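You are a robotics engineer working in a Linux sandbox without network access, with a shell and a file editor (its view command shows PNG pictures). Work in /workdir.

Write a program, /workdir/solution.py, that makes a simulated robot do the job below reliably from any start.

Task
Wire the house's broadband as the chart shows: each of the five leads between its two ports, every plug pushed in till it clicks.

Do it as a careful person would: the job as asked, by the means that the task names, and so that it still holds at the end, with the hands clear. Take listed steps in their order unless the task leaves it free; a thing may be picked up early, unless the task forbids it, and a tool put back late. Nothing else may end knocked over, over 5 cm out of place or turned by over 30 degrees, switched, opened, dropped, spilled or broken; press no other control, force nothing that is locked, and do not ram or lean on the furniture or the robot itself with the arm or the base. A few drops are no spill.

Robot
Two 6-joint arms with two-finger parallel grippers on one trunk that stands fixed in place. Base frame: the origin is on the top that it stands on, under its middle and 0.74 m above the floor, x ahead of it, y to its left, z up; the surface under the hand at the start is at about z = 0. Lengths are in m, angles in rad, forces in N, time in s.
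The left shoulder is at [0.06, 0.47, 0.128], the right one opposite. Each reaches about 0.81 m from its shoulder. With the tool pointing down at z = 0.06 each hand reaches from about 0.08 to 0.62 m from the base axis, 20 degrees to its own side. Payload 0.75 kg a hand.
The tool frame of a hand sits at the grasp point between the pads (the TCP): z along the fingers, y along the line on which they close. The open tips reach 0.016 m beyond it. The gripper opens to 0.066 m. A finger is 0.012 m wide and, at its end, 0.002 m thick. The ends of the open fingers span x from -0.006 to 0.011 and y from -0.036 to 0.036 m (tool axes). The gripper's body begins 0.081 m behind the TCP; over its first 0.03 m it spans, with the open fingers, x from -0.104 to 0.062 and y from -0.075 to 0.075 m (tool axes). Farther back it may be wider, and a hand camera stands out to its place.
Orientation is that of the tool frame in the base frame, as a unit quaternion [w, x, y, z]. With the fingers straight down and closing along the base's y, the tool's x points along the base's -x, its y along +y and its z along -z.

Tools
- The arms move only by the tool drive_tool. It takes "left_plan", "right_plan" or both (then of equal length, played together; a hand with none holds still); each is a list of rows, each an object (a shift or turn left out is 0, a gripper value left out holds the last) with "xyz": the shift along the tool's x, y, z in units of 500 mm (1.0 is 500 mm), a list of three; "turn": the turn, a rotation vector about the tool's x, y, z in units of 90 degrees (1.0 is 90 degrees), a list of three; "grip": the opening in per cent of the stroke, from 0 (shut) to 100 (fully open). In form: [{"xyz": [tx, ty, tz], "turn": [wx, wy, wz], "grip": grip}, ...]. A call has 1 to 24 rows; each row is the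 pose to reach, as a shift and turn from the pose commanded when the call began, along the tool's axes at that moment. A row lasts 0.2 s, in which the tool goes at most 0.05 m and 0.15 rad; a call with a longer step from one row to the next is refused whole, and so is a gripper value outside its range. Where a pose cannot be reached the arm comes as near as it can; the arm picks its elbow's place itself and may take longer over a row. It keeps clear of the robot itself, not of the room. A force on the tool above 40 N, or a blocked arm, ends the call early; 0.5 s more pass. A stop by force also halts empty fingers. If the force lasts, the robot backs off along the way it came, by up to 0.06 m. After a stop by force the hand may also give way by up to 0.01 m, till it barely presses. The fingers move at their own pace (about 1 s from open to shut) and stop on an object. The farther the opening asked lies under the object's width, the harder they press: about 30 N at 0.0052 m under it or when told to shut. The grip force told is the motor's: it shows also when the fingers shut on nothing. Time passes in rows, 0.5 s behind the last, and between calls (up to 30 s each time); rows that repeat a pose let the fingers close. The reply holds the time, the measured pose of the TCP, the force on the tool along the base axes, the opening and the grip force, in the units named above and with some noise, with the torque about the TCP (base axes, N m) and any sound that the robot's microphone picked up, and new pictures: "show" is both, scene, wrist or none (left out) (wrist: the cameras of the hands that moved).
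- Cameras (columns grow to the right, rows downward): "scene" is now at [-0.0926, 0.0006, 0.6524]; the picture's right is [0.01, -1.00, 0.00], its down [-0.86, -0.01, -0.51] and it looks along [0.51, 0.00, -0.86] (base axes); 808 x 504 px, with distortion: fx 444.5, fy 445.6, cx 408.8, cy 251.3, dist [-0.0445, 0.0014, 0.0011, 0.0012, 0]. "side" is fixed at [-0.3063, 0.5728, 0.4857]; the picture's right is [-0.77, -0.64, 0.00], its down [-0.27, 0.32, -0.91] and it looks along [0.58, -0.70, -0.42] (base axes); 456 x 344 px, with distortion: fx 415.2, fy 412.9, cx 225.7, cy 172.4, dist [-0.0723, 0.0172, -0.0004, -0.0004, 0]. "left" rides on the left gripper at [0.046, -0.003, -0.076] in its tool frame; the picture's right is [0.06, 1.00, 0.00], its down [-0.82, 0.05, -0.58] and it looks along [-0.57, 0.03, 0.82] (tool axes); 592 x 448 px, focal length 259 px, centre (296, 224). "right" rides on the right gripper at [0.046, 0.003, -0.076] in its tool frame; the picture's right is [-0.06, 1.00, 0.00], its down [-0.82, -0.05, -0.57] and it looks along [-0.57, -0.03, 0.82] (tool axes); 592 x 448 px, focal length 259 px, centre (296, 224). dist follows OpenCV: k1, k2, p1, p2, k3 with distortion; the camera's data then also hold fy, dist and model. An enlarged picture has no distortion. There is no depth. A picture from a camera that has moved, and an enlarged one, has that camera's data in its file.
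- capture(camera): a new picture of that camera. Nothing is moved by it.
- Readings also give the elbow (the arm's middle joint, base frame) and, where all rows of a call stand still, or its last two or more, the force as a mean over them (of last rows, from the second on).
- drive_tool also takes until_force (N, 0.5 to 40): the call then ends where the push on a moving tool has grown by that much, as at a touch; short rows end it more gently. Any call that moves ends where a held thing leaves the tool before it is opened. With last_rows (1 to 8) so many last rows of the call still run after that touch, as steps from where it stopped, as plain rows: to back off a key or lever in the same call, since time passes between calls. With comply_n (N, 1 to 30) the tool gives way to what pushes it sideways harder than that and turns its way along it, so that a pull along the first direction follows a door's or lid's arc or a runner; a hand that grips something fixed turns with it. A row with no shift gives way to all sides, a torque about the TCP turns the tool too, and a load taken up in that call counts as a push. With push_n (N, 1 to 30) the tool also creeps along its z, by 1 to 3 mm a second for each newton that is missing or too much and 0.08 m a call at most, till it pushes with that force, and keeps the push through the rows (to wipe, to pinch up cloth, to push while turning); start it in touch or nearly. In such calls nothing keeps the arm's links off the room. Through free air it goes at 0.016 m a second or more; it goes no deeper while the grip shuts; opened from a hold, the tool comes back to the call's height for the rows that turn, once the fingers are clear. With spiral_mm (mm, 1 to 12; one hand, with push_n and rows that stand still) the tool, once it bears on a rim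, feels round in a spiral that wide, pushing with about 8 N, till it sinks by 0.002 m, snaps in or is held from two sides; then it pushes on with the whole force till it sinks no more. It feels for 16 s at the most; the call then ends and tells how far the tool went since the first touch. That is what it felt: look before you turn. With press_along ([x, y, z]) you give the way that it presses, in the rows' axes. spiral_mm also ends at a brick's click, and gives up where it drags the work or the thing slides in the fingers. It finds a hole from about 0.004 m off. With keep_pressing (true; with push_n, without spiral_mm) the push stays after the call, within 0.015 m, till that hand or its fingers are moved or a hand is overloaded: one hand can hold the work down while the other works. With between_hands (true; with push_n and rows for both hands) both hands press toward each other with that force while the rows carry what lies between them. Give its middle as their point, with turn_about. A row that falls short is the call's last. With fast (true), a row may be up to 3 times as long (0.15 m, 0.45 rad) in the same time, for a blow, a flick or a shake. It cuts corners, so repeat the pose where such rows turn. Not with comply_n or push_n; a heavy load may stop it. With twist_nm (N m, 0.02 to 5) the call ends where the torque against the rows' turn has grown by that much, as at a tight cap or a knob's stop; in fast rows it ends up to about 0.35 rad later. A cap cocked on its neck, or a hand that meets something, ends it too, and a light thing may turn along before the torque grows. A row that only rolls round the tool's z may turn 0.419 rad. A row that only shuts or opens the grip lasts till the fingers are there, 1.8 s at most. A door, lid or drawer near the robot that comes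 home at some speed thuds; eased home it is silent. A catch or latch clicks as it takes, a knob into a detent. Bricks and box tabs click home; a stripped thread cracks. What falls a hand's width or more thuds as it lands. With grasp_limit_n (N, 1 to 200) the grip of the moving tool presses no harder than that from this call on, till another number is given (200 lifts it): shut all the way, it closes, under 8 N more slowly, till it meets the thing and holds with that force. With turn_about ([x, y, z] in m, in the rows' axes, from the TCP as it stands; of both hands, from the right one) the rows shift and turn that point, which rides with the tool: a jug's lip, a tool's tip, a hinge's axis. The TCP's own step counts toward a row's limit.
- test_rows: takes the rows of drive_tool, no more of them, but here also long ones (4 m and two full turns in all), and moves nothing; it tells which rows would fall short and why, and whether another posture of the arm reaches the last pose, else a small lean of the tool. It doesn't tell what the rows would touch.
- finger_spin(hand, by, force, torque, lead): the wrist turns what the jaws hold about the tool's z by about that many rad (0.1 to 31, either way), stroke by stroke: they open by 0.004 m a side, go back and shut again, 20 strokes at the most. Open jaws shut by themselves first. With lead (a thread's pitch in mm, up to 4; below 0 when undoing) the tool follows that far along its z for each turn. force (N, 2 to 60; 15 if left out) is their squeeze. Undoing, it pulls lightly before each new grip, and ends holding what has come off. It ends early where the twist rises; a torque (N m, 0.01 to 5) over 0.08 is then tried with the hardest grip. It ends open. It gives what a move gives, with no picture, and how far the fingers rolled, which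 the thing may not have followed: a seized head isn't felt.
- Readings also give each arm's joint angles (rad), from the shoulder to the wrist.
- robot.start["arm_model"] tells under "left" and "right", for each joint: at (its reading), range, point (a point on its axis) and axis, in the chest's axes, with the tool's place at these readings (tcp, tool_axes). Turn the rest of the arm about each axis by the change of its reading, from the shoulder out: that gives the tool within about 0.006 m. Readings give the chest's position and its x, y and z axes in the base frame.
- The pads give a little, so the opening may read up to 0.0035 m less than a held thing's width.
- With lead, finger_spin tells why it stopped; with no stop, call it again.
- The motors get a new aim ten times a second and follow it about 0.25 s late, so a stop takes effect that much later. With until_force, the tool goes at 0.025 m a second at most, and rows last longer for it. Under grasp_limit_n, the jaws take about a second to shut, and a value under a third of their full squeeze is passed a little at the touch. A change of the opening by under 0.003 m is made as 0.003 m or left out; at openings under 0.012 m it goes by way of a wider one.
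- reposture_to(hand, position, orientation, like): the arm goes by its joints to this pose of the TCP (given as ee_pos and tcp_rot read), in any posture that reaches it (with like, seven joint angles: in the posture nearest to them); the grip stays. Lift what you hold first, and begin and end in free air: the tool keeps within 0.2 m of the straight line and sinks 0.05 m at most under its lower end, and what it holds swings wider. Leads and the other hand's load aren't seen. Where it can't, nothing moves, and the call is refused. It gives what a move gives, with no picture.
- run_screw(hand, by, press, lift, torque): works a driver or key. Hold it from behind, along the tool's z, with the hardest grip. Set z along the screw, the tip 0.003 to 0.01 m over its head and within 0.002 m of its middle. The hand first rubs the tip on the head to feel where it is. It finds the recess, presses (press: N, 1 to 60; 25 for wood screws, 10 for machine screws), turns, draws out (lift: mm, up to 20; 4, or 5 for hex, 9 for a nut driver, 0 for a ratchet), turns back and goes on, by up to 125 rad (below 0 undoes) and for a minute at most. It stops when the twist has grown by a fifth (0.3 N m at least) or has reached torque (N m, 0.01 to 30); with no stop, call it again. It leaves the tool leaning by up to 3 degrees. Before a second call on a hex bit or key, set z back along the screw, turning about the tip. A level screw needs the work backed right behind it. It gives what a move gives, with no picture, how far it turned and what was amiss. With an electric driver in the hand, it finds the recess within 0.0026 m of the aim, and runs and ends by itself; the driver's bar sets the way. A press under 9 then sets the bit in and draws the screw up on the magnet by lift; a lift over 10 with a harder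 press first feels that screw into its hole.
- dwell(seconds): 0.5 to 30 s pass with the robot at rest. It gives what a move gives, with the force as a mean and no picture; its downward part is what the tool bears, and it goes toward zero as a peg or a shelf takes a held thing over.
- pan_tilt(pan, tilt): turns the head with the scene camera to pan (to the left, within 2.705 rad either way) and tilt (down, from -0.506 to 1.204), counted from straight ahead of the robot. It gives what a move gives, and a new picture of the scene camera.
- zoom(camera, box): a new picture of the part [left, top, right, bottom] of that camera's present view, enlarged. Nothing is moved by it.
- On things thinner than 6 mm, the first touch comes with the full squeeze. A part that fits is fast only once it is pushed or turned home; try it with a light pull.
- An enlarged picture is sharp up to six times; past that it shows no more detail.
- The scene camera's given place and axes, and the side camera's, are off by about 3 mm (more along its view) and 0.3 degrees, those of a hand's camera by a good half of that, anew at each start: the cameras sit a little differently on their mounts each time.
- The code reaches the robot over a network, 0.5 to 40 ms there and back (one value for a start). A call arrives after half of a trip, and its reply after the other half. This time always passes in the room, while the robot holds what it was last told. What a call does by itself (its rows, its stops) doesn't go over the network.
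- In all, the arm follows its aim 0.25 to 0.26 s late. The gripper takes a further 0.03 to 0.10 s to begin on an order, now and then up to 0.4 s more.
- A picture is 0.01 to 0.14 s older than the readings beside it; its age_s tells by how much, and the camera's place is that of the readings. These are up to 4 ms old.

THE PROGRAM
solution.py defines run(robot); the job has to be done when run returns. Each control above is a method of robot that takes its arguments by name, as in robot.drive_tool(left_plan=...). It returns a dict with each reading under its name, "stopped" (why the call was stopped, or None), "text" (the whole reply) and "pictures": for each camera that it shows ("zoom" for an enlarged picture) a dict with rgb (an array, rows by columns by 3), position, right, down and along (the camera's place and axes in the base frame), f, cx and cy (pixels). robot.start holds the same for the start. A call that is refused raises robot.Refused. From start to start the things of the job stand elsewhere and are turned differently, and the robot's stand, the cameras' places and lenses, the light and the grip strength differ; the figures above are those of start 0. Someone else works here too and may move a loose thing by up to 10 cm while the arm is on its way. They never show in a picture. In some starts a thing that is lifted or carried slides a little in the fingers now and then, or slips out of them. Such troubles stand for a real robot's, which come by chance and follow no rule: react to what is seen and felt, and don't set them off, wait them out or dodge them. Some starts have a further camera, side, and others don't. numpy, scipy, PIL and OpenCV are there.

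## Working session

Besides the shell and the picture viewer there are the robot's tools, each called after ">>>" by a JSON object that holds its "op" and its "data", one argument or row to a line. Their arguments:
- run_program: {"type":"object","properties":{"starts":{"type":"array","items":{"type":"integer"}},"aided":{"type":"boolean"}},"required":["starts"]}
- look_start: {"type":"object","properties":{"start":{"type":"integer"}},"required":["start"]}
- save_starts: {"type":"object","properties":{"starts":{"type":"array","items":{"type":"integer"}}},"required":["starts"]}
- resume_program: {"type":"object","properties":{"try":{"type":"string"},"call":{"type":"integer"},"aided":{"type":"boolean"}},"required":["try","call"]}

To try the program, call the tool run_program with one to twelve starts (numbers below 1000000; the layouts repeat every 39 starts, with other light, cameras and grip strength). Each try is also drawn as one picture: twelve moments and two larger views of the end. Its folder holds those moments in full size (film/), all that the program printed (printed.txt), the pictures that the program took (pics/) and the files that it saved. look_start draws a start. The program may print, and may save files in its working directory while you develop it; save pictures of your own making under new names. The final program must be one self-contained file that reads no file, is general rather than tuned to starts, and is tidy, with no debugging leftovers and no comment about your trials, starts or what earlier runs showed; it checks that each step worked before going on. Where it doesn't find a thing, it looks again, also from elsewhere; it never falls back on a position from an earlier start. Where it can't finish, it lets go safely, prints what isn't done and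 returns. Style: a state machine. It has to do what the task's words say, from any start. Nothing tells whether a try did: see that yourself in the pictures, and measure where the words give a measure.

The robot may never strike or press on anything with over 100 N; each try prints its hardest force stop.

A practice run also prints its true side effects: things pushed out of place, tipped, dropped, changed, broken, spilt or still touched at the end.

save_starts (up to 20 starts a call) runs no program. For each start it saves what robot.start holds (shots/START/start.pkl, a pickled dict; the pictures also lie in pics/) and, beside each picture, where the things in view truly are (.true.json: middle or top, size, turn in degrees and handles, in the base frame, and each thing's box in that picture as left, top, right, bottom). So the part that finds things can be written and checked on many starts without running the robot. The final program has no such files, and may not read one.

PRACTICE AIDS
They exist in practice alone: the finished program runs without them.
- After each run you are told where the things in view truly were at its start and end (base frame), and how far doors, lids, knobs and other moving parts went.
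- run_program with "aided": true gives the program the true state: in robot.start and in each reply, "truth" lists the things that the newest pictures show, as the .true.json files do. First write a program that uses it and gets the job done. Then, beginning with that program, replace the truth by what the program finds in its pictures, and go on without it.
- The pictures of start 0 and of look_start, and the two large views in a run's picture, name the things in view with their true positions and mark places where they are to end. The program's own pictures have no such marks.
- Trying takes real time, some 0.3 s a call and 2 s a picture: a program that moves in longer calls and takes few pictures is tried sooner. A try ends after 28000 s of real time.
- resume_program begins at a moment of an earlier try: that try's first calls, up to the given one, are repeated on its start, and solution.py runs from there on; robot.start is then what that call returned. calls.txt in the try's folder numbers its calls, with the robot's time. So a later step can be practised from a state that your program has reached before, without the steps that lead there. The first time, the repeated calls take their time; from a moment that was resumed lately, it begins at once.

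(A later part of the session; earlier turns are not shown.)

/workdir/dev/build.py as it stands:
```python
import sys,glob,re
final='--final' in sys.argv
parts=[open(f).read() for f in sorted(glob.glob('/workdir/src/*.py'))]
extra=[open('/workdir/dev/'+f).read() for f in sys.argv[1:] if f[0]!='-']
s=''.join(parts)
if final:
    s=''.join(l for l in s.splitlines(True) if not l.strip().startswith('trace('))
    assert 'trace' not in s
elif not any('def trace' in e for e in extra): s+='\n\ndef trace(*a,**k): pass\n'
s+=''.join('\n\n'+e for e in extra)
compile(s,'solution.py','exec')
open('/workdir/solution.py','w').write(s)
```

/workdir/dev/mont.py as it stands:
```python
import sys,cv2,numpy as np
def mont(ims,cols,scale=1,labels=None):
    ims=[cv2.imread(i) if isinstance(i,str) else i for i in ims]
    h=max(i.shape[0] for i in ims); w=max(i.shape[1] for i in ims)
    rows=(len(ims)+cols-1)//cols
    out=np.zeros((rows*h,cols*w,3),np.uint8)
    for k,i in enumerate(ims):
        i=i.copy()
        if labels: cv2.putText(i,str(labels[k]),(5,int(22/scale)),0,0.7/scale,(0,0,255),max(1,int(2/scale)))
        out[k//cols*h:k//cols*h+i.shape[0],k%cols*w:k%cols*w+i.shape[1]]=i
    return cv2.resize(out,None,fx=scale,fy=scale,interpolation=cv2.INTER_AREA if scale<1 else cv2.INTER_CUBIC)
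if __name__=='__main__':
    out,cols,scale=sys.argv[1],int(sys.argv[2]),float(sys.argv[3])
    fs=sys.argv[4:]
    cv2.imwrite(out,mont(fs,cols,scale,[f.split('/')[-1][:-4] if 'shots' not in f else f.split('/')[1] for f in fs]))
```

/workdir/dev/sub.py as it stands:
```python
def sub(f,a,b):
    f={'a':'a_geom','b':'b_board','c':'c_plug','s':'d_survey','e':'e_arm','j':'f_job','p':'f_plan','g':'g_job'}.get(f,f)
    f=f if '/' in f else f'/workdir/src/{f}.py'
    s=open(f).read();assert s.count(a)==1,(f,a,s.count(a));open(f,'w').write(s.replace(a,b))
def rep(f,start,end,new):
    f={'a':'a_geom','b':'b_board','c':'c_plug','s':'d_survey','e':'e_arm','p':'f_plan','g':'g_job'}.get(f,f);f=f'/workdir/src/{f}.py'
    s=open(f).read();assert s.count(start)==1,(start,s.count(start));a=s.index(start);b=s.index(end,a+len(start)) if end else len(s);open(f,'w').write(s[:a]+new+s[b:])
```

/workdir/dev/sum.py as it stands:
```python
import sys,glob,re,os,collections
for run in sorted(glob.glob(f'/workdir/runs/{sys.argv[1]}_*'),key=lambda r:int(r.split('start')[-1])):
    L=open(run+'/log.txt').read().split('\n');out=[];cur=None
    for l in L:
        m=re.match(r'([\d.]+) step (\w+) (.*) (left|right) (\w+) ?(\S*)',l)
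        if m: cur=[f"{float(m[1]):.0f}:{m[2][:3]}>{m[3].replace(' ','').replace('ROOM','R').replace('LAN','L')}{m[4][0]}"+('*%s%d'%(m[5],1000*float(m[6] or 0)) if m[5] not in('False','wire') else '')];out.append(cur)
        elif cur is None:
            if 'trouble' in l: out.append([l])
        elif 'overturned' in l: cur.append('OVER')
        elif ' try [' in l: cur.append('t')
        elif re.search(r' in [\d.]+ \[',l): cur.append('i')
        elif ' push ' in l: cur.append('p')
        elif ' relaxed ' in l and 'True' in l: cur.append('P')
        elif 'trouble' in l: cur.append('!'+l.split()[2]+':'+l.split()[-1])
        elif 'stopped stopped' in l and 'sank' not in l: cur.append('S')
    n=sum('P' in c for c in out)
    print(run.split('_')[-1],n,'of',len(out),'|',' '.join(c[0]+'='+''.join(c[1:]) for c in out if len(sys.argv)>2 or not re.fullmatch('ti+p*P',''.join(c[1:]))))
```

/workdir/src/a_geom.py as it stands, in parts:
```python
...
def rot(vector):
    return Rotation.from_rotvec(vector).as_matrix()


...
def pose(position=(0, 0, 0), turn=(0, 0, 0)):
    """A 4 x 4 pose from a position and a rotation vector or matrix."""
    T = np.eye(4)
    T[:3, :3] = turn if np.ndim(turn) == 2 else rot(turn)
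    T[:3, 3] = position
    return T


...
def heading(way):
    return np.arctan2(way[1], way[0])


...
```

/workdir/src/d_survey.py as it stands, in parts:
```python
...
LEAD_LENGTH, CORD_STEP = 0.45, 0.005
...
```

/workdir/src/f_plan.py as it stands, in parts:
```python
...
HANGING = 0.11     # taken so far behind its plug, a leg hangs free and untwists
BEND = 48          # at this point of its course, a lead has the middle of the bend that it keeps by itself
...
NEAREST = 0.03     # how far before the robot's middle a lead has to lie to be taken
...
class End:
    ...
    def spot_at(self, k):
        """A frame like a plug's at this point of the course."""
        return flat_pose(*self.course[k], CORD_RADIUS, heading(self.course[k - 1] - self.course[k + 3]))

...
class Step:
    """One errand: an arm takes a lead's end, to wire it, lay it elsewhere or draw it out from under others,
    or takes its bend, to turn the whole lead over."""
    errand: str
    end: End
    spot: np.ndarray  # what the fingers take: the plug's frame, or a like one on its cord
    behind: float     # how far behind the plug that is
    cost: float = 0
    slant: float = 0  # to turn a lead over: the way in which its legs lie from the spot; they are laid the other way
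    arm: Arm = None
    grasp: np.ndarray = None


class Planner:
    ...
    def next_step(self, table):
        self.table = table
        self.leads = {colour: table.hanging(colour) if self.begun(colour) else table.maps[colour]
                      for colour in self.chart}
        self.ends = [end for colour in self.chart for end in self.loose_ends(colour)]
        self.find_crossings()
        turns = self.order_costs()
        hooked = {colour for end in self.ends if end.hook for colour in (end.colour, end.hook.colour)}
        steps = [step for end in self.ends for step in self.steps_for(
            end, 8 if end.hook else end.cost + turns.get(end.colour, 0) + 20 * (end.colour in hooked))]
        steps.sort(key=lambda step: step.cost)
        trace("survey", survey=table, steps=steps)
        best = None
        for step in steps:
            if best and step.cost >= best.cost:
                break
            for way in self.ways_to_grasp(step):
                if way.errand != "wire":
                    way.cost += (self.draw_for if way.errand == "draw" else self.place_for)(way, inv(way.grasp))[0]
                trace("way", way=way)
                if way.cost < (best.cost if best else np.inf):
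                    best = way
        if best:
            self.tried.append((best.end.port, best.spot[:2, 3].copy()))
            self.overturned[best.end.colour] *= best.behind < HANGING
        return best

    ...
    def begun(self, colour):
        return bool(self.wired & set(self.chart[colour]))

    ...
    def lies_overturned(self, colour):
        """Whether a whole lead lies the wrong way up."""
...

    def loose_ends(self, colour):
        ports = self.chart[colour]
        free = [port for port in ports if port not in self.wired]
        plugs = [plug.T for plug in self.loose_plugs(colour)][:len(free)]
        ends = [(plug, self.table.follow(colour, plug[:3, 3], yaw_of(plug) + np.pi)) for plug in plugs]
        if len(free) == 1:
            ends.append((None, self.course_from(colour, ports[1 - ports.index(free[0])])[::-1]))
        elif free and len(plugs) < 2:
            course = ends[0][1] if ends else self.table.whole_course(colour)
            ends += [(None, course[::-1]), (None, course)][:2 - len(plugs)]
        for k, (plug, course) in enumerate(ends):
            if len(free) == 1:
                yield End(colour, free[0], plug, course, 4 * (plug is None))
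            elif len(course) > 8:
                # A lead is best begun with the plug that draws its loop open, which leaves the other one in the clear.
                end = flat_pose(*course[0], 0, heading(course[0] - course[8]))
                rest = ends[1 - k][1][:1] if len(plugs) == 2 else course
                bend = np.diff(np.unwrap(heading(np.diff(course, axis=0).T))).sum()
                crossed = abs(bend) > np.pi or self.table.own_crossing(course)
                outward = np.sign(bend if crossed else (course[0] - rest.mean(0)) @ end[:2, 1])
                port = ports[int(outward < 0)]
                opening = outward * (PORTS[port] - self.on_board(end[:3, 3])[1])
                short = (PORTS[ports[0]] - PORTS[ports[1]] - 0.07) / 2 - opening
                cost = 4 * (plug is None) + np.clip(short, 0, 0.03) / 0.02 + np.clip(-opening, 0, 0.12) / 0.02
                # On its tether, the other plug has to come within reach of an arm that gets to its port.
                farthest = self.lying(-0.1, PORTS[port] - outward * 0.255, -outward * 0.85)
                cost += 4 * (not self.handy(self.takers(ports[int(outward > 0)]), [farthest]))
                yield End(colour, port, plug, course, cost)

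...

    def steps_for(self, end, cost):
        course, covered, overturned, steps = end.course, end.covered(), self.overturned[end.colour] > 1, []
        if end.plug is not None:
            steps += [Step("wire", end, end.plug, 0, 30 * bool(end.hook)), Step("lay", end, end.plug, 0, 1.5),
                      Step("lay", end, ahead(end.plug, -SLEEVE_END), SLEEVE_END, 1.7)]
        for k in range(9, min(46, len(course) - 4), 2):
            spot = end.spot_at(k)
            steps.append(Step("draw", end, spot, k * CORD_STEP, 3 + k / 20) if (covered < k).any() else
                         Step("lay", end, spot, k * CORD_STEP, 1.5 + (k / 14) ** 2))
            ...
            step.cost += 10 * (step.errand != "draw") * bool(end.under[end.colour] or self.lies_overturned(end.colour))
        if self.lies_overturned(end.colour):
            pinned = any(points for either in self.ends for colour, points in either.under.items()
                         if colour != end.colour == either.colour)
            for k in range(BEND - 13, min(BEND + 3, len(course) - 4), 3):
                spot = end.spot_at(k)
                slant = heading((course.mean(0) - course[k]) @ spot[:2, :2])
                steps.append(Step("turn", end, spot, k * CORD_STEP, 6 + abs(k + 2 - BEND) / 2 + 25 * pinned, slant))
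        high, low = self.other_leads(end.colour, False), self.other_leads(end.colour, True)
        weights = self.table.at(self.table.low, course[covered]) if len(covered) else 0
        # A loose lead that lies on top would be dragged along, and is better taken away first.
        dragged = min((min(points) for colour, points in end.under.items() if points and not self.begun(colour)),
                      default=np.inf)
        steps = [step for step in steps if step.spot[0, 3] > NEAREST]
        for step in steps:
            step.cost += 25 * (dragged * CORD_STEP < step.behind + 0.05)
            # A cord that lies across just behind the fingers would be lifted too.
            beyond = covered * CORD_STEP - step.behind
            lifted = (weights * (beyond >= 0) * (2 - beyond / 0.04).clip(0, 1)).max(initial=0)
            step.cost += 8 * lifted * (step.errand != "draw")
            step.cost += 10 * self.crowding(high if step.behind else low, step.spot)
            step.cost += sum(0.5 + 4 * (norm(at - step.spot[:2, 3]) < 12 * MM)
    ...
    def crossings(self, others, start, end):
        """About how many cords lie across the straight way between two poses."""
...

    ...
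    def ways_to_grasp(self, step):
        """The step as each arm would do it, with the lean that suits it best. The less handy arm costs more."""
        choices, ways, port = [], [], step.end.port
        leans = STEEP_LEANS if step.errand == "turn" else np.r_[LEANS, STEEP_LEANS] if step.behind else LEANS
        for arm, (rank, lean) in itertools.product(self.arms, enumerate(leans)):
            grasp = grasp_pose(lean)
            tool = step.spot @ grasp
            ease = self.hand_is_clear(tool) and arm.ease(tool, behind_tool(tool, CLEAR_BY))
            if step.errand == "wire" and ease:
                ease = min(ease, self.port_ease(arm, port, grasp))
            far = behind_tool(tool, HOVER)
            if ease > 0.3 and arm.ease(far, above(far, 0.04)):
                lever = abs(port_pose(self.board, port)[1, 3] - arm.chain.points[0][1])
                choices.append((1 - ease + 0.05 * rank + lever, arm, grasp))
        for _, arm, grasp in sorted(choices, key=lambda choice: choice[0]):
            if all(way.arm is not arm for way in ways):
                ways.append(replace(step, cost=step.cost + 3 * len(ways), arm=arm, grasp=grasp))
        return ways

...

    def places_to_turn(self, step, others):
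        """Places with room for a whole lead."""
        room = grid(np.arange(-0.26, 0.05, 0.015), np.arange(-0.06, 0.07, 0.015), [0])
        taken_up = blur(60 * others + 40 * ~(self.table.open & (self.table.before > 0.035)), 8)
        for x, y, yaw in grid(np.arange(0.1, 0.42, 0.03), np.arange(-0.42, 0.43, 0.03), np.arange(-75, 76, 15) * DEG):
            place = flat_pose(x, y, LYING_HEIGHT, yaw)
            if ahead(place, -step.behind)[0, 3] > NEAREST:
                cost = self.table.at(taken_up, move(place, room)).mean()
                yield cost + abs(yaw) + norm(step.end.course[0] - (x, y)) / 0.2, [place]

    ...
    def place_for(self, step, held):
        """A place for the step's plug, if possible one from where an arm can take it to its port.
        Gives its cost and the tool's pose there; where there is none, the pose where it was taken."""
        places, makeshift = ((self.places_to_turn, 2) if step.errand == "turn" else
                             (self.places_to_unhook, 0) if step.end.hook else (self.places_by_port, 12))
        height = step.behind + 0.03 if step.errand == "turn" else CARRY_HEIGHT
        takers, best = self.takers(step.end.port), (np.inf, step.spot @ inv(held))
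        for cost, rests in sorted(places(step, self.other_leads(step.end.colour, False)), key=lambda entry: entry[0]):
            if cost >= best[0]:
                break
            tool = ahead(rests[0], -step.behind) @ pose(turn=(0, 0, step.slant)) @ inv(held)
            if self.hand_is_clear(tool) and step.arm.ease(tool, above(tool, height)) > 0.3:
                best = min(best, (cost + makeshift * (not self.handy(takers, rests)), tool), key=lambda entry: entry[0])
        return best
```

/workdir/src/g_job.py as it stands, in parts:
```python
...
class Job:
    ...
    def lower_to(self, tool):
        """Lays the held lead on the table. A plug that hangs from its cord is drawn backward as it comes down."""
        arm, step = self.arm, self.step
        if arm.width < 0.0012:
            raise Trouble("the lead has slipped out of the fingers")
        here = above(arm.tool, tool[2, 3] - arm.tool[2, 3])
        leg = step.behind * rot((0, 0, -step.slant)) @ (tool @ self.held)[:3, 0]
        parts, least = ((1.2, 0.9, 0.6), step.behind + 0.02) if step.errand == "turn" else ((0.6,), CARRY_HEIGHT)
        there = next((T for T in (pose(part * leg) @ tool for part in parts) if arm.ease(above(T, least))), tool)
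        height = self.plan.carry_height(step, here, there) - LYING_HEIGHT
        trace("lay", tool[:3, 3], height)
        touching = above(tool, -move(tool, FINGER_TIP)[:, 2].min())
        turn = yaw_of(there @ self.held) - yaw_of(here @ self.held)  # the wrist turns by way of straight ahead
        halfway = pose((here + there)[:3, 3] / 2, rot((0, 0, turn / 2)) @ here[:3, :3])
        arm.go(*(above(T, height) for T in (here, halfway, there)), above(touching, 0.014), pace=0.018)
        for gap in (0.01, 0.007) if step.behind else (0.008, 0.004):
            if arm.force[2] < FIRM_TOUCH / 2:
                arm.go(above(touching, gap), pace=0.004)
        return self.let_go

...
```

```bash
cd /workdir/dev && cp -r ../src src_069 && cat > x4.py <<'E'
from sub import *
sub('p','''    or takes its bend, to turn the whole lead over."""''','''    or takes its bend, to shift the whole lead or turn it over."""''')
sub('p','''    slant: float = 0  # to turn a lead over: the way in which its legs lie from the spot; they are laid the other way
''','''    legs: float = 0   # for a whole lead: the heading, in the spot's frame, in which its legs are to be laid
''')
sub('p','''    def loose_ends(self, colour):''','''    def lying_on(self, colour):
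        """The other leads that lie on this one, each with a point of its course at which it does."""
        return [(other, k) for end in self.ends if end.colour == colour
                for other, points in end.under.items() if other != colour for k in points]

    def lies_caught(self, colour):
        """Whether a lead lies under a wired one so near its bend that, once begun, it could not be drawn out."""
        return not self.begun(colour) and any(
            self.begun(other) and abs(k - BEND) < BEND / 2 for other, k in self.lying_on(colour))

    def loose_ends(self, colour):''')
rep('p','''        for step in steps:
            step.cost += cost + 12''','''        high, low =''','''        shifts = self.shifts_for(end, cost)
        for step in steps:
            step.cost += cost + 12 * (overturned and step.behind < HANGING)
            step.cost += 10 * (step.errand != "draw") * bool(end.under[end.colour] or shifts)
''')
sub('p','''        steps = [step for step in steps if step.spot[0, 3] > NEAREST]''','''        steps = [step for step in steps + shifts if step.spot[0, 3] > NEAREST]''')
sub('p','''    def steps_for(self, end, cost):''','''    def shifts_for(self, end, cost):
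        """The steps that lift a lead by its bend and lay it anew, if it lies overturned or caught."""
        course, overturned, steps = end.course, self.lies_overturned(end.colour), []
        if overturned or self.lies_caught(end.colour):
            for k in range(BEND - 13, min(BEND + 3, len(course) - 4), 3):
                spot = end.spot_at(k)
                step = Step("shift", end, spot, k * CORD_STEP, (6 if overturned else cost) + abs(k + 2 - BEND) / 2)
                step.legs = heading((course.mean(0) - course[k]) @ spot[:2, :2]) * (-1 if overturned else 1)
                for other in dict(self.lying_on(end.colour)):  # it would be lifted too, if loose or round the hand
                    around = self.crossings(self.leads[other], spot, pose(-0.2 * self.board[:3, 0]) @ spot)
                    step.cost += 12 * around if self.begun(other) else 25
                steps.append(step)
        return steps

    def steps_for(self, end, cost):''')
s=open('/workdir/src/f_plan.py').read().replace('== "turn"','== "shift"').replace('places_to_turn','places_to_shift');open('/workdir/src/f_plan.py','w').write(s)
sub('p','pose(turn=(0, 0, step.slant))','pose(turn=(0, 0, -step.legs))')
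sub('g','rot((0, 0, -step.slant))','rot((0, 0, step.legs))')
sub('g','== "turn"','== "shift"')
E
python3 x4.py && time python3 rp.py 069_start67 3,5,7 && python3 rp.py 065_start39 2 && python3 rp.py 065_start52 4 && python3 rp.py 065_start53 2 && python3 rp.py 064_start49 2 && python3 rp.py 069_start27 0
```

```text
3 wired 2
  end green ROOM 2 plug 91 cost 0.0 {'blue': [21, 22]} 
  end green LAN 1 plug 91 cost 4.8 {'blue': [75, 76]} 
  end red LAN 2 plug 91 cost 4.8 {'blue': [56, 86], 'green': [52, 53]} 
  end red ROOM 4 plug 91 cost 4.0 {'blue': [12, 43], 'green': [46, 46]} 
   yell>LAN 4 wire0 22.0
  => yellow LAN 4 wire 0 right from [ 0.432 -0.133] 9 
5 wired 4
  end green ROOM 2 plug 91 cost 0.0 {'blue': [22, 23]} 
  end green LAN 1 plug 91 cost 4.8 {'blue': [75, 76]} 
  end red LAN 2 plug 91 cost 4.8 {'blue': [56, 86], 'green': [52, 53]} 
  end red ROOM 4 plug 91 cost 4.0 {'blue': [12, 43], 'green': [46, 46]} 
   gree>ROOM 2 wire0 22.0
  => green ROOM 2 wire 0 right from [0.415 0.065] 30 
7 wired 6
  end red LAN 2 plug 91 cost 4.8 {'green': [59, 59]} 
  end red ROOM 4 plug 91 cost 4.0 {'green': [39, 39]} 
   grey>WAN wire0 27.1 | red>ROOM 4 shift235 28.1 | red>ROOM 4 shift220 28.6 | red>ROOM 4 shift235 30.6 | red>ROOM 4 shift220 31.1
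  => grey WAN wire 0 left from [0.364 0.218] -21 
2 wired 2
  end red ROOM 4 plug 88 cost 0.0 {'blue': [34, 34]} 
  end red LAN 2 plug 91 cost 1.5 {'blue': [9, 64]} 
   yell>LAN 4 wire0 23.5 | red>ROOM 4 shift235 24.4 | red>ROOM 4 shift220 24.9 | red>ROOM 4 shift235 27.7 | red>ROOM 4 shift220 28.2
  => yellow LAN 4 wire 0 right from [ 0.265 -0.199] -18 
4 wired 4
  end grey WAN plug 91 cost 4.0 {'green': [22, 23]} 
  end grey LINE plug 91 cost 0.3 {'green': [73, 74]} 
  end red ROOM 4 plug 91 cost 0.0 {'blue': [33, 34]} 
  end red LAN 2 plug 91 cost 2.7 {'blue': [63, 63]} 
   gree>ROOM 2 wire0 28.3 | red>ROOM 4 draw175 28.3 | red>ROOM 4 draw185 28.5 | red>ROOM 4 shift175 28.9 | red>ROOM 4 draw175 31.4 | red>ROOM 4 draw185 31.6 | red>ROOM 4 shift175 34.9
  => green ROOM 2 wire 0 left from [0.257 0.192] 0 
2 wired 2
  end grey WAN plug 32 cost 4.4 {'green': [26, 26]} 
  end red ROOM 4 plug 91 cost 0.0 {'blue': [28, 28]} 
  end red LAN 2 plug 91 cost 1.5 {'blue': [68, 69]} 
   gree>ROOM 2 wire0 25.7 | red>ROOM 4 shift250 29.3
  => green ROOM 2 wire 0 right from [0.267 0.091] 18 
2 wired 2
  end red LAN 2 plug 91 cost 1.5 {'blue': [68, 68]} 
  end red ROOM 4 plug 91 cost 0.0 {'blue': [31, 31]} 
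   red>ROOM 4 shift235 24.1 | red>ROOM 4 shift220 24.6 | red>LAN 2 shift235 25.9 | red>ROOM 4 shift250 26.1 | red>ROOM 4 shift235 27.6 | red>ROOM 4 shift220 28.1 | red>LAN 2 shift235 29.9
  => red ROOM 4 shift 0.23500000000000001 right from [ 0.158 -0.039] -66 to [ 0.105 -0.12 ] -80 cost 1.6
0 wired 0
  end green LAN 1 plug 91 cost 5.1 {'red': [64, 65]} 
  end green ROOM 2 plug 91 cost 0.0 {'red': [32, 33]} hook
  end red LAN 2 plug 91 cost 1.5 {'green': [23, 23]} 
  end red ROOM 4 plug 91 cost 0.0 {'green': [74, 75]} 
   blue>ROOM 1 shift235 7.6 | blue>ROOM 1 shift220 8.1 | blue>ROOM 1 shift235 11.0 | blue>ROOM 1 shift220 11.2 | blue>ROOM 1 shift235 13.7
  => blue ROOM 1 shift 0.23500000000000001 right from [ 0.141 -0.13 ] -84 to [ 0.113 -0.059] 67 cost 1.1
real	0m10.771s
user	0m11.169s
sys	0m0.340s
```

```bash
cd /workdir/dev && python3 build.py tr.py
```

```text
(no output)
```

>>> {"op": "run_program", "data": {
  "starts": [67,145,78,88,91,92,93,89]
}}

```text
start 67: the program ran to its end; ended at 645 s after 363 calls; force stops 0; side effects: none; picture: runs/070_start67/film.png
truly, at the start (base frame, m): grey lead middle [0.257, 0.298, 0.003]; grey plug middle [0.385, 0.285, 0.006], turned -112.0 degrees; grey plug middle [0.358, 0.218, 0.006], turned -112.0 degrees; blue lead middle [0.215, 0.027, 0.004]; blue plug middle [0.338, -0.011, 0.007], turned -124.0 degrees; blue plug middle [0.297, -0.072, 0.006], turned -123.0 degrees; green lead middle [0.229, 0.075, 0.005]; green plug middle [0.331, 0.148, 0.006], turned -75.0 degrees; green plug middle [0.361, 0.081, 0.006], turned -70.0 degrees; yellow lead middle [0.308, -0.198, 0.003]; yellow plug middle [0.423, -0.139, 0.006], turned -79.0 degrees; yellow plug middle [0.437, -0.209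, 0.006], turned -79.0 degrees; red lead middle [0.313, 0.053, 0.003]; red plug middle [0.428, 0.114, 0.006], turned -78.0 degrees; red plug middle [0.443, 0.044, 0.006], turned -78.0 degrees; wiring chart middle [0.69, 0.072, 0.173], turned -88.0 degrees
truly, at the end (base frame, m): grey lead middle [0.354, 0.183, 0.028]; grey plug middle [0.474, 0.235, 0.054], turned -91.0 degrees; grey plug middle [0.474, 0.134, 0.054], turned -90.0 degrees; blue lead middle [0.375, -0.074, 0.039]; blue plug middle [0.474, 0.02, 0.054], turned -89.0 degrees; blue plug middle [0.474, -0.112, 0.054], turned -90.0 degrees; green lead middle [0.364, -0.032, 0.04]; green plug middle [0.474, 0.088, 0.054], turned -89.0 degrees; green plug middle [0.474, -0.154, 0.054], turned -91.0 degrees; yellow lead middle [0.359, -0.116, 0.029]; yellow plug middle [0.474, -0.014, 0.054], turned -89.0 degrees; yellow plug middle [0.474, -0.196, 0.054], turned -90.0 degrees; red lead middle [0.372, -0.09, 0.046]; red plug middle [0.474, 0.054, 0.054], turned -90.0 degrees; red plug middle [0.474, -0.238, 0.054], turned -90.0 degrees

start 145: the program ran to its end; ended at 764 s after 430 calls; force stops 0; side effects: none; picture: runs/070_start145/film.png
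truly, at the start (base frame, m): grey lead middle [0.257, 0.298, 0.003]; grey plug middle [0.385, 0.285, 0.006], turned -112.0 degrees; grey plug middle [0.358, 0.218, 0.006], turned -112.0 degrees; blue lead middle [0.215, 0.028, 0.004]; blue plug middle [0.338, -0.011, 0.007], turned -124.0 degrees; blue plug middle [0.297, -0.072, 0.006], turned -123.0 degrees; green lead middle [0.229, 0.075, 0.005]; green plug middle [0.331, 0.148, 0.006], turned -75.0 degrees; green plug middle [0.361, 0.081, 0.006], turned -70.0 degrees; yellow lead middle [0.308, -0.198, 0.003]; yellow plug middle [0.423, -0.139, 0.006], turned -79.0 degrees; yellow plug middle [0.437, -0.209, 0.006], turned -79.0 degrees; red lead middle [0.313, 0.053, 0.003]; red plug middle [0.428, 0.114, 0.006], turned -78.0 degrees; red plug middle [0.443, 0.044, 0.006], turned -78.0 degrees; wiring chart middle [0.69, 0.072, 0.173], turned -88.0 degrees
truly, at the end (base frame, m): grey lead middle [0.353, 0.186, 0.028]; grey plug middle [0.474, 0.235, 0.054], turned -90.0 degrees; grey plug middle [0.473, 0.134, 0.054], turned -90.0 degrees; blue lead middle [0.376, -0.072, 0.038]; blue plug middle [0.474, 0.02, 0.054], turned -89.0 degrees; blue plug middle [0.474, -0.112, 0.054], turned -90.0 degrees; green lead middle [0.364, -0.029, 0.039]; green plug middle [0.474, 0.088, 0.054], turned -89.0 degrees; green plug middle [0.474, -0.154, 0.054], turned -91.0 degrees; yellow lead middle [0.359, -0.113, 0.029]; yellow plug middle [0.474, -0.014, 0.054], turned -90.0 degrees; yellow plug middle [0.474, -0.196, 0.054], turned -90.0 degrees; red lead middle [0.372, -0.093, 0.047]; red plug middle [0.474, 0.054, 0.054], turned -90.0 degrees; red plug middle [0.474, -0.238, 0.054], turned -90.0 degrees
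hover: the hand cannot get at the red lead

start 78: the program ran to its end; ended at 660 s after 382 calls; force stops 0; side effects: none; picture: runs/070_start78/film.png
truly, at the start (base frame, m): grey lead middle [0.264, 0.288, 0.003]; grey plug middle [0.388, 0.25, 0.006], turned -123.0 degrees; grey plug middle [0.349, 0.19, 0.006], turned -123.0 degrees; blue lead middle [0.191, -0.079, 0.004]; blue plug middle [0.323, -0.053, 0.006], turned -94.0 degrees; blue plug middle [0.306, -0.123, 0.006], turned -90.0 degrees; green lead middle [0.232, 0.116, 0.003]; green plug middle [0.359, 0.091, 0.006], turned -117.0 degrees; green plug middle [0.326, 0.027, 0.006], turned -117.0 degrees; yellow lead middle [0.129, -0.193, 0.003]; yellow plug middle [0.258, -0.195, 0.006], turned -106.0 degrees; yellow plug middle [0.238, -0.264, 0.006], turned -107.0 degrees; red lead middle [0.246, -0.072, 0.003]; red plug middle [0.37, -0.037, 0.006], turned -91.0 degrees; red plug middle [0.37, -0.108, 0.006], turned -91.0 degrees; wiring chart middle [0.642, -0.084, 0.173], turned -90.0 degrees
truly, at the end (base frame, m): grey lead middle [0.304, 0.132, 0.028]; grey plug middle [0.424, 0.185, 0.054], turned -90.0 degrees; grey plug middle [0.424, 0.084, 0.054], turned -90.0 degrees; blue lead middle [0.305, -0.102, 0.027]; blue plug middle [0.424, -0.03, 0.054], turned -90.0 degrees; blue plug middle [0.424, -0.162, 0.054], turned -91.0 degrees; green lead middle [0.315, -0.083, 0.034]; green plug middle [0.424, 0.038, 0.054], turned -90.0 degrees; green plug middle [0.425, -0.204, 0.054], turned -90.0 degrees; yellow lead middle [0.309, -0.155, 0.028]; yellow plug middle [0.424, -0.064, 0.054], turned -90.0 degrees; yellow plug middle [0.425, -0.246, 0.054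], turned -90.0 degrees; red lead middle [0.324, -0.141, 0.036]; red plug middle [0.424, 0.004, 0.054], turned -89.0 degrees; red plug middle [0.425, -0.288, 0.054], turned -91.0 degrees
grasp: the fingers did not close on the lead alone

start 88: the program ran to its end; ended at 640 s after 362 calls; force stops 0; side effects: none; picture: runs/070_start88/film.png
truly, at the start (base frame, m): grey lead middle [0.185, 0.287, 0.003]; grey plug middle [0.313, 0.27, 0.006], turned -114.0 degrees; grey plug middle [0.284, 0.204, 0.006], turned -114.0 degrees; blue lead middle [0.174, -0.037, 0.004]; blue plug middle [0.3, 0.003, 0.006], turned -89.0 degrees; blue plug middle [0.297, -0.071, 0.006], turned -87.0 degrees; green lead middle [0.235, 0.108, 0.003]; green plug middle [0.349, 0.168, 0.006], turned -78.0 degrees; green plug middle [0.364, 0.098, 0.006], turned -78.0 degrees; yellow lead middle [0.196, -0.26, 0.003]; yellow plug middle [0.324, -0.242, 0.006], turned -98.0 degrees; yellow plug middle [0.314, -0.313, 0.006], turned -98.0 degrees; red lead middle [0.241, -0.018, 0.003]; red plug middle [0.358, 0.028, 0.006], turned -88.0 degrees; red plug middle [0.373, -0.043, 0.006], turned -85.0 degrees; wiring chart middle [0.634, -0.025, 0.173], turned -90.0 degrees
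truly, at the end (base frame, m): grey lead middle [0.304, 0.184, 0.028]; grey plug middle [0.424, 0.235, 0.054], turned -91.0 degrees; grey plug middle [0.424, 0.134, 0.054], turned -90.0 degrees; blue lead middle [0.306, -0.048, 0.025]; blue plug middle [0.424, 0.02, 0.054], turned -89.0 degrees; blue plug middle [0.424, -0.112, 0.054], turned -91.0 degrees; green lead middle [0.314, -0.033, 0.033]; green plug middle [0.424, 0.088, 0.054], turned -90.0 degrees; green plug middle [0.424, -0.154, 0.054], turned -91.0 degrees; yellow lead middle [0.308, -0.106, 0.03]; yellow plug middle [0.424, -0.014, 0.054], turned -89.0 degrees; yellow plug middle [0.424, -0.196, 0.054], turned -90.0 degrees; red lead middle [0.325, -0.092, 0.033]; red plug middle [0.424, 0.054, 0.054], turned -89.0 degrees; red plug middle [0.424, -0.238, 0.054], turned -90.0 degrees
grasp: the fingers did not close on the lead alone

start 91: the program ran to its end; ended at 2427 s after 1270 calls; force stops 0; side effects: none; picture: runs/070_start91/film.png
truly, at the start (base frame, m): grey lead middle [0.028, 0.252, 0.003]; grey plug middle [0.154, 0.279, 0.006], turned -94.0 degrees; grey plug middle [0.15, 0.208, 0.006], turned -94.0 degrees; blue lead middle [0.133, -0.114, 0.003]; blue plug middle [0.253, -0.065, 0.006], turned -84.0 degrees; blue plug middle [0.261, -0.137, 0.006], turned -84.0 degrees; green lead middle [0.124, 0.231, 0.004]; green plug middle [0.249, 0.265, 0.006], turned -91.0 degrees; green plug middle [0.247, 0.193, 0.006], turned -91.0 degrees; yellow lead middle [0.144, -0.233, 0.003]; yellow plug middle [0.261, -0.178, 0.006], turned -81.0 degrees; yellow plug middle [0.272, -0.249, 0.006], turned -81.0 degrees; red lead middle [0.149, 0.054, 0.003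]; red plug middle [0.257, 0.125, 0.006], turned -73.0 degrees; red plug middle [0.278, 0.056, 0.006], turned -73.0 degrees; wiring chart middle [0.538, 0.065, 0.173], turned -91.0 degrees
truly, at the end (base frame, m): grey lead middle [-0.008, 0.191, 0.004]; grey plug middle [0.069, 0.089, 0.006], turned 60.0 degrees; grey plug middle [0.135, 0.18, 0.007], turned 73.0 degrees; blue lead middle [0.21, -0.019, 0.024]; blue plug middle [0.324, 0.07, 0.054], turned -88.0 degrees; blue plug middle [0.324, -0.062, 0.054], turned -89.0 degrees; green lead middle [0.214, 0.017, 0.032]; green plug middle [0.324, 0.137, 0.054], turned -88.0 degrees; green plug middle [0.324, -0.103, 0.054], turned -91.0 degrees; yellow lead middle [0.209, -0.061, 0.027]; yellow plug middle [0.324, 0.036, 0.054], turned -89.0 degrees; yellow plug middle [0.324, -0.145, 0.054], turned -92.0 degrees; red lead middle [0.234, -0.126, 0.045]; red plug middle [0.324, -0.188, 0.054], turned -89.0 degrees; red plug middle [0.215, 0.042, 0.014], turned 33.0 degrees
hover: the right arm does not reach that far
carry: LAN 2 is not in sight
descend: the fingers did not get down beside the lead
descend: the red lead is not where it was seen
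descend: the fingers did not get down beside the lead
grasp: the fingers did not close on the lead alone
descend: the fingers did not get down beside the lead
grasp: the fingers did not close on the lead alone
descend: the fingers did not get down beside the lead
descend: the red lead is not where it was seen
descend: the fingers did not get down beside the lead
descend: the fingers did not get down beside the lead
hover: the hand cannot get at the red lead
survey: too many tries
Not done: the grey lead is not in WAN.
Not done: the grey lead is not in LINE.
Not done: the red lead is not in LAN 2.

start 92: the program ran to its end; ended at 663 s after 396 calls; force stops 0; side effects: none; picture: runs/070_start92/film.png
truly, at the start (base frame, m): grey lead middle [0.036, 0.138, 0.003]; grey plug middle [0.144, 0.209, 0.006], turned -73.0 degrees; grey plug middle [0.166, 0.14, 0.006], turned -73.0 degrees; blue lead middle [0.162, -0.02, 0.004]; blue plug middle [0.289, 0.001, 0.006], turned -95.0 degrees; blue plug middle [0.282, -0.071, 0.006], turned -95.0 degrees; green lead middle [0.13, 0.117, 0.004]; green plug middle [0.241, 0.158, 0.006], turned -74.0 degrees; green plug middle [0.261, 0.089, 0.006], turned -74.0 degrees; yellow lead middle [0.079, -0.253, 0.003]; yellow plug middle [0.208, -0.242, 0.006], turned -101.0 degrees; yellow plug middle [0.194, -0.313, 0.006], turned -101.0 degrees; red lead middle [0.156, 0.02, 0.003]; red plug middle [0.284, 0.036, 0.006], turned -99.0 degrees; red plug middle [0.273, -0.035, 0.006], turned -99.0 degrees; wiring chart middle [0.545, 0.0, 0.173], turned -90.0 degrees
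truly, at the end (base frame, m): grey lead middle [0.203, 0.188, 0.028]; grey plug middle [0.324, 0.235, 0.054], turned -91.0 degrees; grey plug middle [0.323, 0.134, 0.054], turned -90.0 degrees; blue lead middle [0.205, -0.048, 0.026]; blue plug middle [0.324, 0.02, 0.054], turned -89.0 degrees; blue plug middle [0.323, -0.112, 0.054], turned -91.0 degrees; green lead middle [0.218, -0.02, 0.032]; green plug middle [0.324, 0.088, 0.054], turned -89.0 degrees; green plug middle [0.324, -0.154, 0.054], turned -91.0 degrees; yellow lead middle [0.207, -0.102, 0.031]; yellow plug middle [0.324, -0.014, 0.054], turned -90.0 degrees; yellow plug middle [0.323, -0.196, 0.054], turned -90.0 degrees; red lead middle [0.224, -0.093, 0.035]; red plug middle [0.324, 0.054, 0.054], turned -90.0 degrees; red plug middle [0.324, -0.238, 0.054], turned -90.0 degrees

start 93: the program ran to its end; ended at 649 s after 380 calls; force stops 0; side effects: none; picture: runs/070_start93/film.png
truly, at the start (base frame, m): grey lead middle [0.284, 0.323, 0.003]; grey plug middle [0.408, 0.285, 0.006], turned -123.0 degrees; grey plug middle [0.368, 0.225, 0.006], turned -123.0 degrees; blue lead middle [0.203, -0.109, 0.003]; blue plug middle [0.322, -0.058, 0.006], turned -81.0 degrees; blue plug middle [0.331, -0.129, 0.006], turned -83.0 degrees; green lead middle [0.287, 0.052, 0.003]; green plug middle [0.399, 0.121, 0.006], turned -73.0 degrees; green plug middle [0.412, 0.056, 0.006], turned -72.0 degrees; yellow lead middle [0.252, -0.394, 0.003]; yellow plug middle [0.339, -0.298, 0.006], turned -58.0 degrees; yellow plug middle [0.377, -0.359, 0.006], turned -58.0 degrees; red lead middle [0.299, -0.03, 0.005]; red plug middle [0.427, -0.044, 0.006], turned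 -111.0 degrees; red plug middle [0.404, -0.105, 0.006], turned -111.0 degrees; wiring chart middle [0.683, -0.046, 0.173], turned -89.0 degrees
truly, at the end (base frame, m): grey lead middle [0.354, 0.133, 0.029]; grey plug middle [0.473, 0.185, 0.054], turned -91.0 degrees; grey plug middle [0.474, 0.084, 0.054], turned -90.0 degrees; blue lead middle [0.355, -0.098, 0.026]; blue plug middle [0.474, -0.03, 0.054], turned -90.0 degrees; blue plug middle [0.473, -0.162, 0.054], turned -91.0 degrees; green lead middle [0.365, -0.083, 0.034]; green plug middle [0.474, 0.038, 0.054], turned -89.0 degrees; green plug middle [0.474, -0.204, 0.054], turned -91.0 degrees; yellow lead middle [0.358, -0.156, 0.028]; yellow plug middle [0.474, -0.064, 0.054], turned -90.0 degrees; yellow plug middle [0.474, -0.246, 0.054], turned -91.0 degrees; red lead middle [0.373, -0.143, 0.038]; red plug middle [0.474, 0.004, 0.054], turned -90.0 degrees; red plug middle [0.474, -0.288, 0.054], turned -91.0 degrees
lift: the right arm stopped in row 9 (right hand): the held thing left the tool; the commanded pose is now the measured one

start 89: the program ran to its end; ended at 743 s after 428 calls; force stops 0; side effects: none; picture: runs/070_start89/film.png
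truly, at the start (base frame, m): grey lead middle [0.224, 0.264, 0.003]; grey plug middle [0.353, 0.249, 0.006], turned -113.0 degrees; grey plug middle [0.325, 0.183, 0.006], turned -113.0 degrees; blue lead middle [0.159, -0.085, 0.004]; blue plug middle [0.286, -0.06, 0.007], turned -95.0 degrees; blue plug middle [0.28, -0.132, 0.006], turned -95.0 degrees; green lead middle [0.295, 0.113, 0.003]; green plug middle [0.424, 0.103, 0.006], turned -111.0 degrees; green plug middle [0.399, 0.036, 0.006], turned -111.0 degrees; yellow lead middle [0.301, -0.192, 0.003]; yellow plug middle [0.427, -0.167, 0.006], turned -95.0 degrees; yellow plug middle [0.421, -0.239, 0.006], turned -95.0 degrees; red lead middle [0.279, -0.059, 0.006]; red plug middle [0.377, -0.029, 0.006], turned -62.0 degrees; red plug middle [0.411, -0.093, 0.006], turned -62.0 degrees; wiring chart middle [0.684, -0.106, 0.173], turned -89.0 degrees
truly, at the end (base frame, m): grey lead middle [0.354, 0.134, 0.029]; grey plug middle [0.474, 0.185, 0.054], turned -90.0 degrees; grey plug middle [0.473, 0.084, 0.054], turned -90.0 degrees; blue lead middle [0.356, -0.099, 0.025]; blue plug middle [0.474, -0.03, 0.054], turned -90.0 degrees; blue plug middle [0.474, -0.162, 0.054], turned -90.0 degrees; green lead middle [0.365, -0.082, 0.032]; green plug middle [0.474, 0.038, 0.054], turned -90.0 degrees; green plug middle [0.474, -0.204, 0.054], turned -91.0 degrees; yellow lead middle [0.358, -0.155, 0.03]; yellow plug middle [0.474, -0.064, 0.054], turned -90.0 degrees; yellow plug middle [0.474, -0.246, 0.054], turned -90.0 degrees; red lead middle [0.379, -0.131, 0.033]; red plug middle [0.474, 0.004, 0.054], turned -89.0 degrees; red plug middle [0.474, -0.288, 0.054], turned -91.0 degrees
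```

```bash
cd /workdir/dev && python3 sum.py 070 | cut -c1-1500; python3 top.py 070_start91 0,2,4,5,6,7,8,9,10,11,12,13,14,16,20,30 -0.04 0.38 -0.3 0.33
```

```text
start67 10 of 12 | 28:blu>L3l*layhook0= 496:red>R4r*shift235=
start78 10 of 13 | 237:red>R4r*shift235=!grasp:alone 269:red>R4r*shift220= 424:gre>R2l*lay0=
start88 10 of 12 | 134:red>R4r*shift235=!grasp:alone 167:red>R4r*shift220=
start89 10 of 15 | 128:red>R4r*shift235= 230:red>R4r*lay45= 269:red>R4l*lay0= 357:gre>R2l*lay0= 600:yel>R3r*shift220=
start91 7 of 60 | 231:red>R4r*shift190= 272:red>R4r*layhook0= 366:red>L2r*draw135= 399:red>L2r*draw125= 433:red>L2r*draw95= 466:red>L2r*draw85= 499:red>L2r*draw105= 532:red>L2r*draw85= 565:red>L2r*draw85= 599:red>L2r*draw85= 636:red>L2r*draw105=!hover:far 648:red>L2r*draw125= 683:red>L2r*draw155= 718:red>L2r=!carry:sight 768:red>L2l=OVER 811:red>L2l=OVER!descend:lead 850:red>L2r*lay115= 893:red>L2l=OVER 943:red>L2l=OVER!descend:seen 974:red>L2r*lay135= 1018:red>L2r*draw145= 1048:red>L2r*draw125= 1080:red>L2r*draw65= 1112:red>L2r*lay0=!descend:lead 1150:red>L2r*lay30=!grasp:alone 1194:red>L2r*lay45= 1240:red>L2l*lay30= 1287:red>L2l=OVER 1338:red>L2r*draw85= 1369:red>L2l*lay55= 1409:red>L2l=OVER!descend:lead 1547:red>L2r*draw115=!grasp:alone 1577:red>L2l=OVER!descend:lead 1620:red>L2l=OVER 1666:red>L2r*draw155= 1697:red>L2r*draw115= 1726:red>L2r*lay0= 1772:red>L2l=OVER 1816:red>L2l=OVER 1858:gre>LINEl*lay125= 1897:gre>WANl*layhook0= 1942:gre>LINEl=OVER 1987:gre>LINEl=OVER 2032:red>L2l=OVER 2079:red>L2r*lay115= 2121:red>L2l=OVER!descend:seen 2158:red>L2l=OVER!descend:lead 2200:red>L2l*lay115= 2241:red>L2l*lay30= 2291:red>L2l=OVER!descend:lead 2334:red>L2l*lay55= 2374:red>L2l*draw85=!hover:lead 2394:red>L2r*draw225=!survey:tries
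start92 10 of 14 | 276:gre>WANl*lay45= 364:red>R4r*draw165= 401:red>R4r*lay30= 490:red>L2r*draw55= 564:yel>L4r=ttiiippP
start93 10 of 13 | 124:red>R4r*shift220= 169:red>R4r=OVERS!lift:tool 209:red>L2r*layhook0= 496:gre>LINEl=ttiiippP
start145 10 of 16 | 28:blu>L3l*layhook0= 491:red>R4r*shift235= 592:red>R4r*draw45= 623:red>R4r*draw55=!hover:lead 644:red>R4r*draw95= 677:red>R4r*draw55=
61 surveys
```

View /workdir/dev/v/m.png

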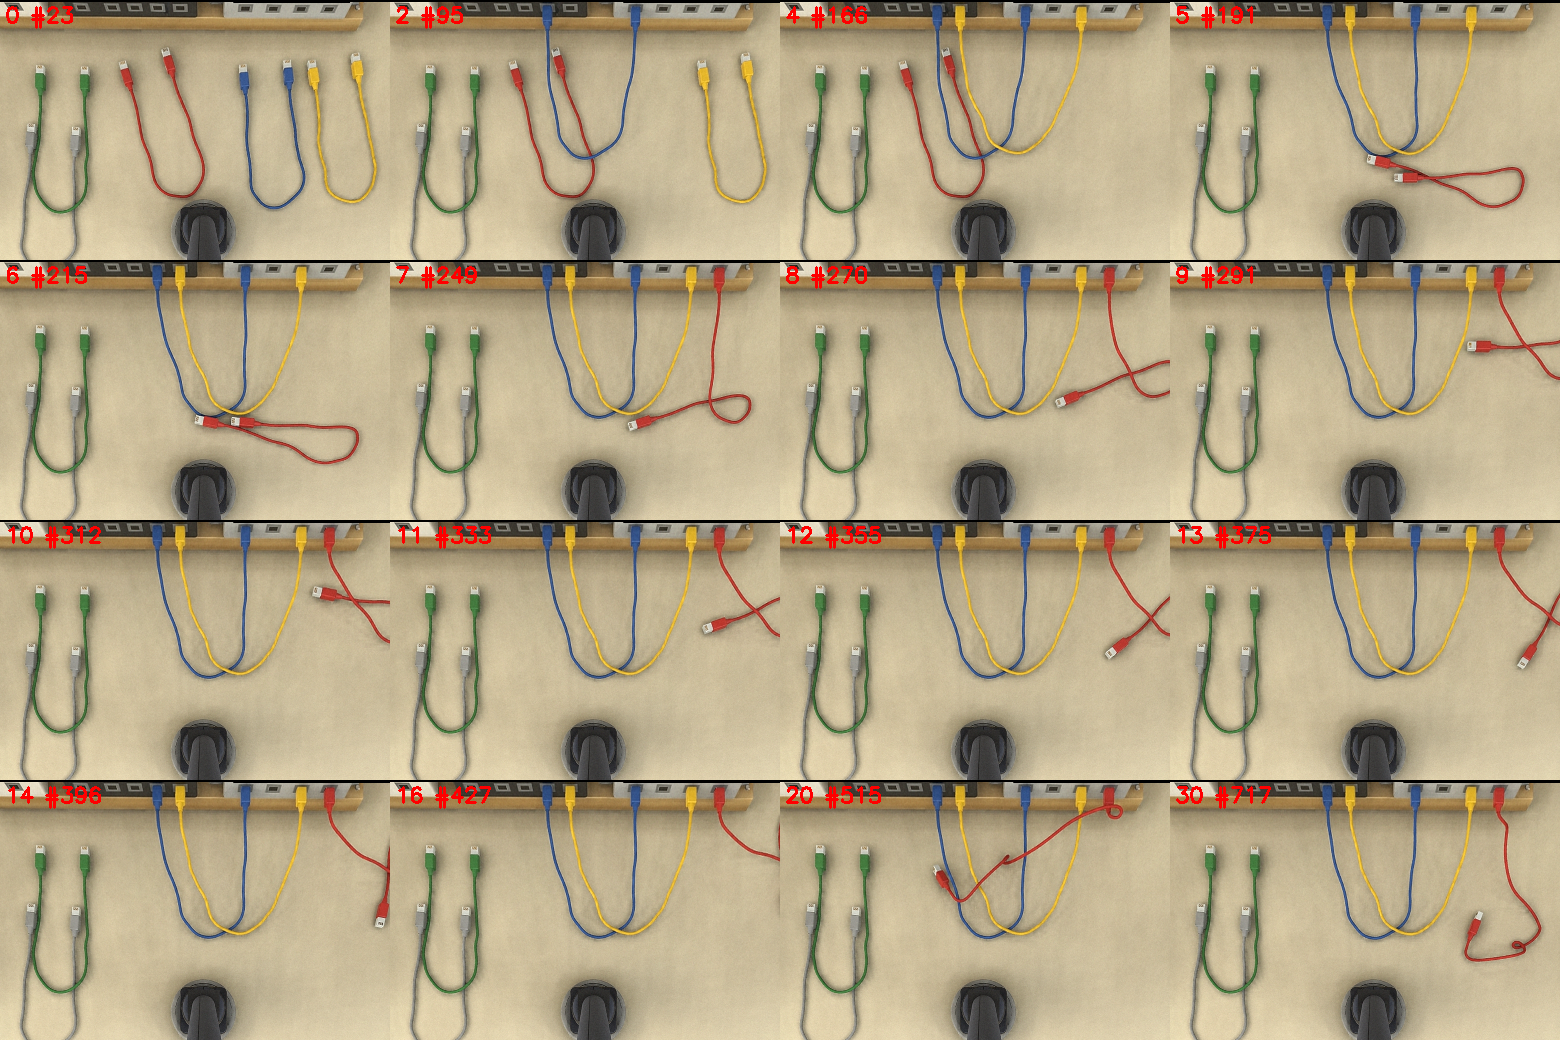

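```bash
cd /workdir/dev && cat > sh.py <<'E'
# before/after of all errands of a kind: sh.py RUN regex [n after]
import sys,glob,re,cv2,numpy as np
from mont import mont
ims=[];labs=[];n=int(sys.argv[3]) if len(sys.argv)>3 else 1
for run in sorted(glob.glob(f'/workdir/runs/{sys.argv[1]}_*')):
    ev=[]
    for l in open(run+'/log.txt'):
        m=re.search(r' survey .*(s\d+)$',l.strip('\n'))
        if m: ev.append([m[1],'',False])
        elif ' step ' in l: ev[-1][1]=l
        elif 'trouble' in l and ev: ev[-1][2]=True
    for i,(s,l,t) in enumerate(ev):
        if re.search(sys.argv[2],l) and not t:
            for j in range(i,i+n+1):
                j=min(j,len(ev)-1);im=cv2.imread(f'{run}/{ev[j][0]}_survey.jpg');ims.append(im[20:,140:-100]);labs.append(run.split('start')[1]+':%d '%j+' '.join(ev[j][1].split()[3:]))
cols=4 if n!=2 else 6
cv2.imwrite('v/m.png',mont(ims,cols,1600/cols/ims[0].shape[1],labs))
E
python3 sh.py 070 shift
```

```text
(no output)
```

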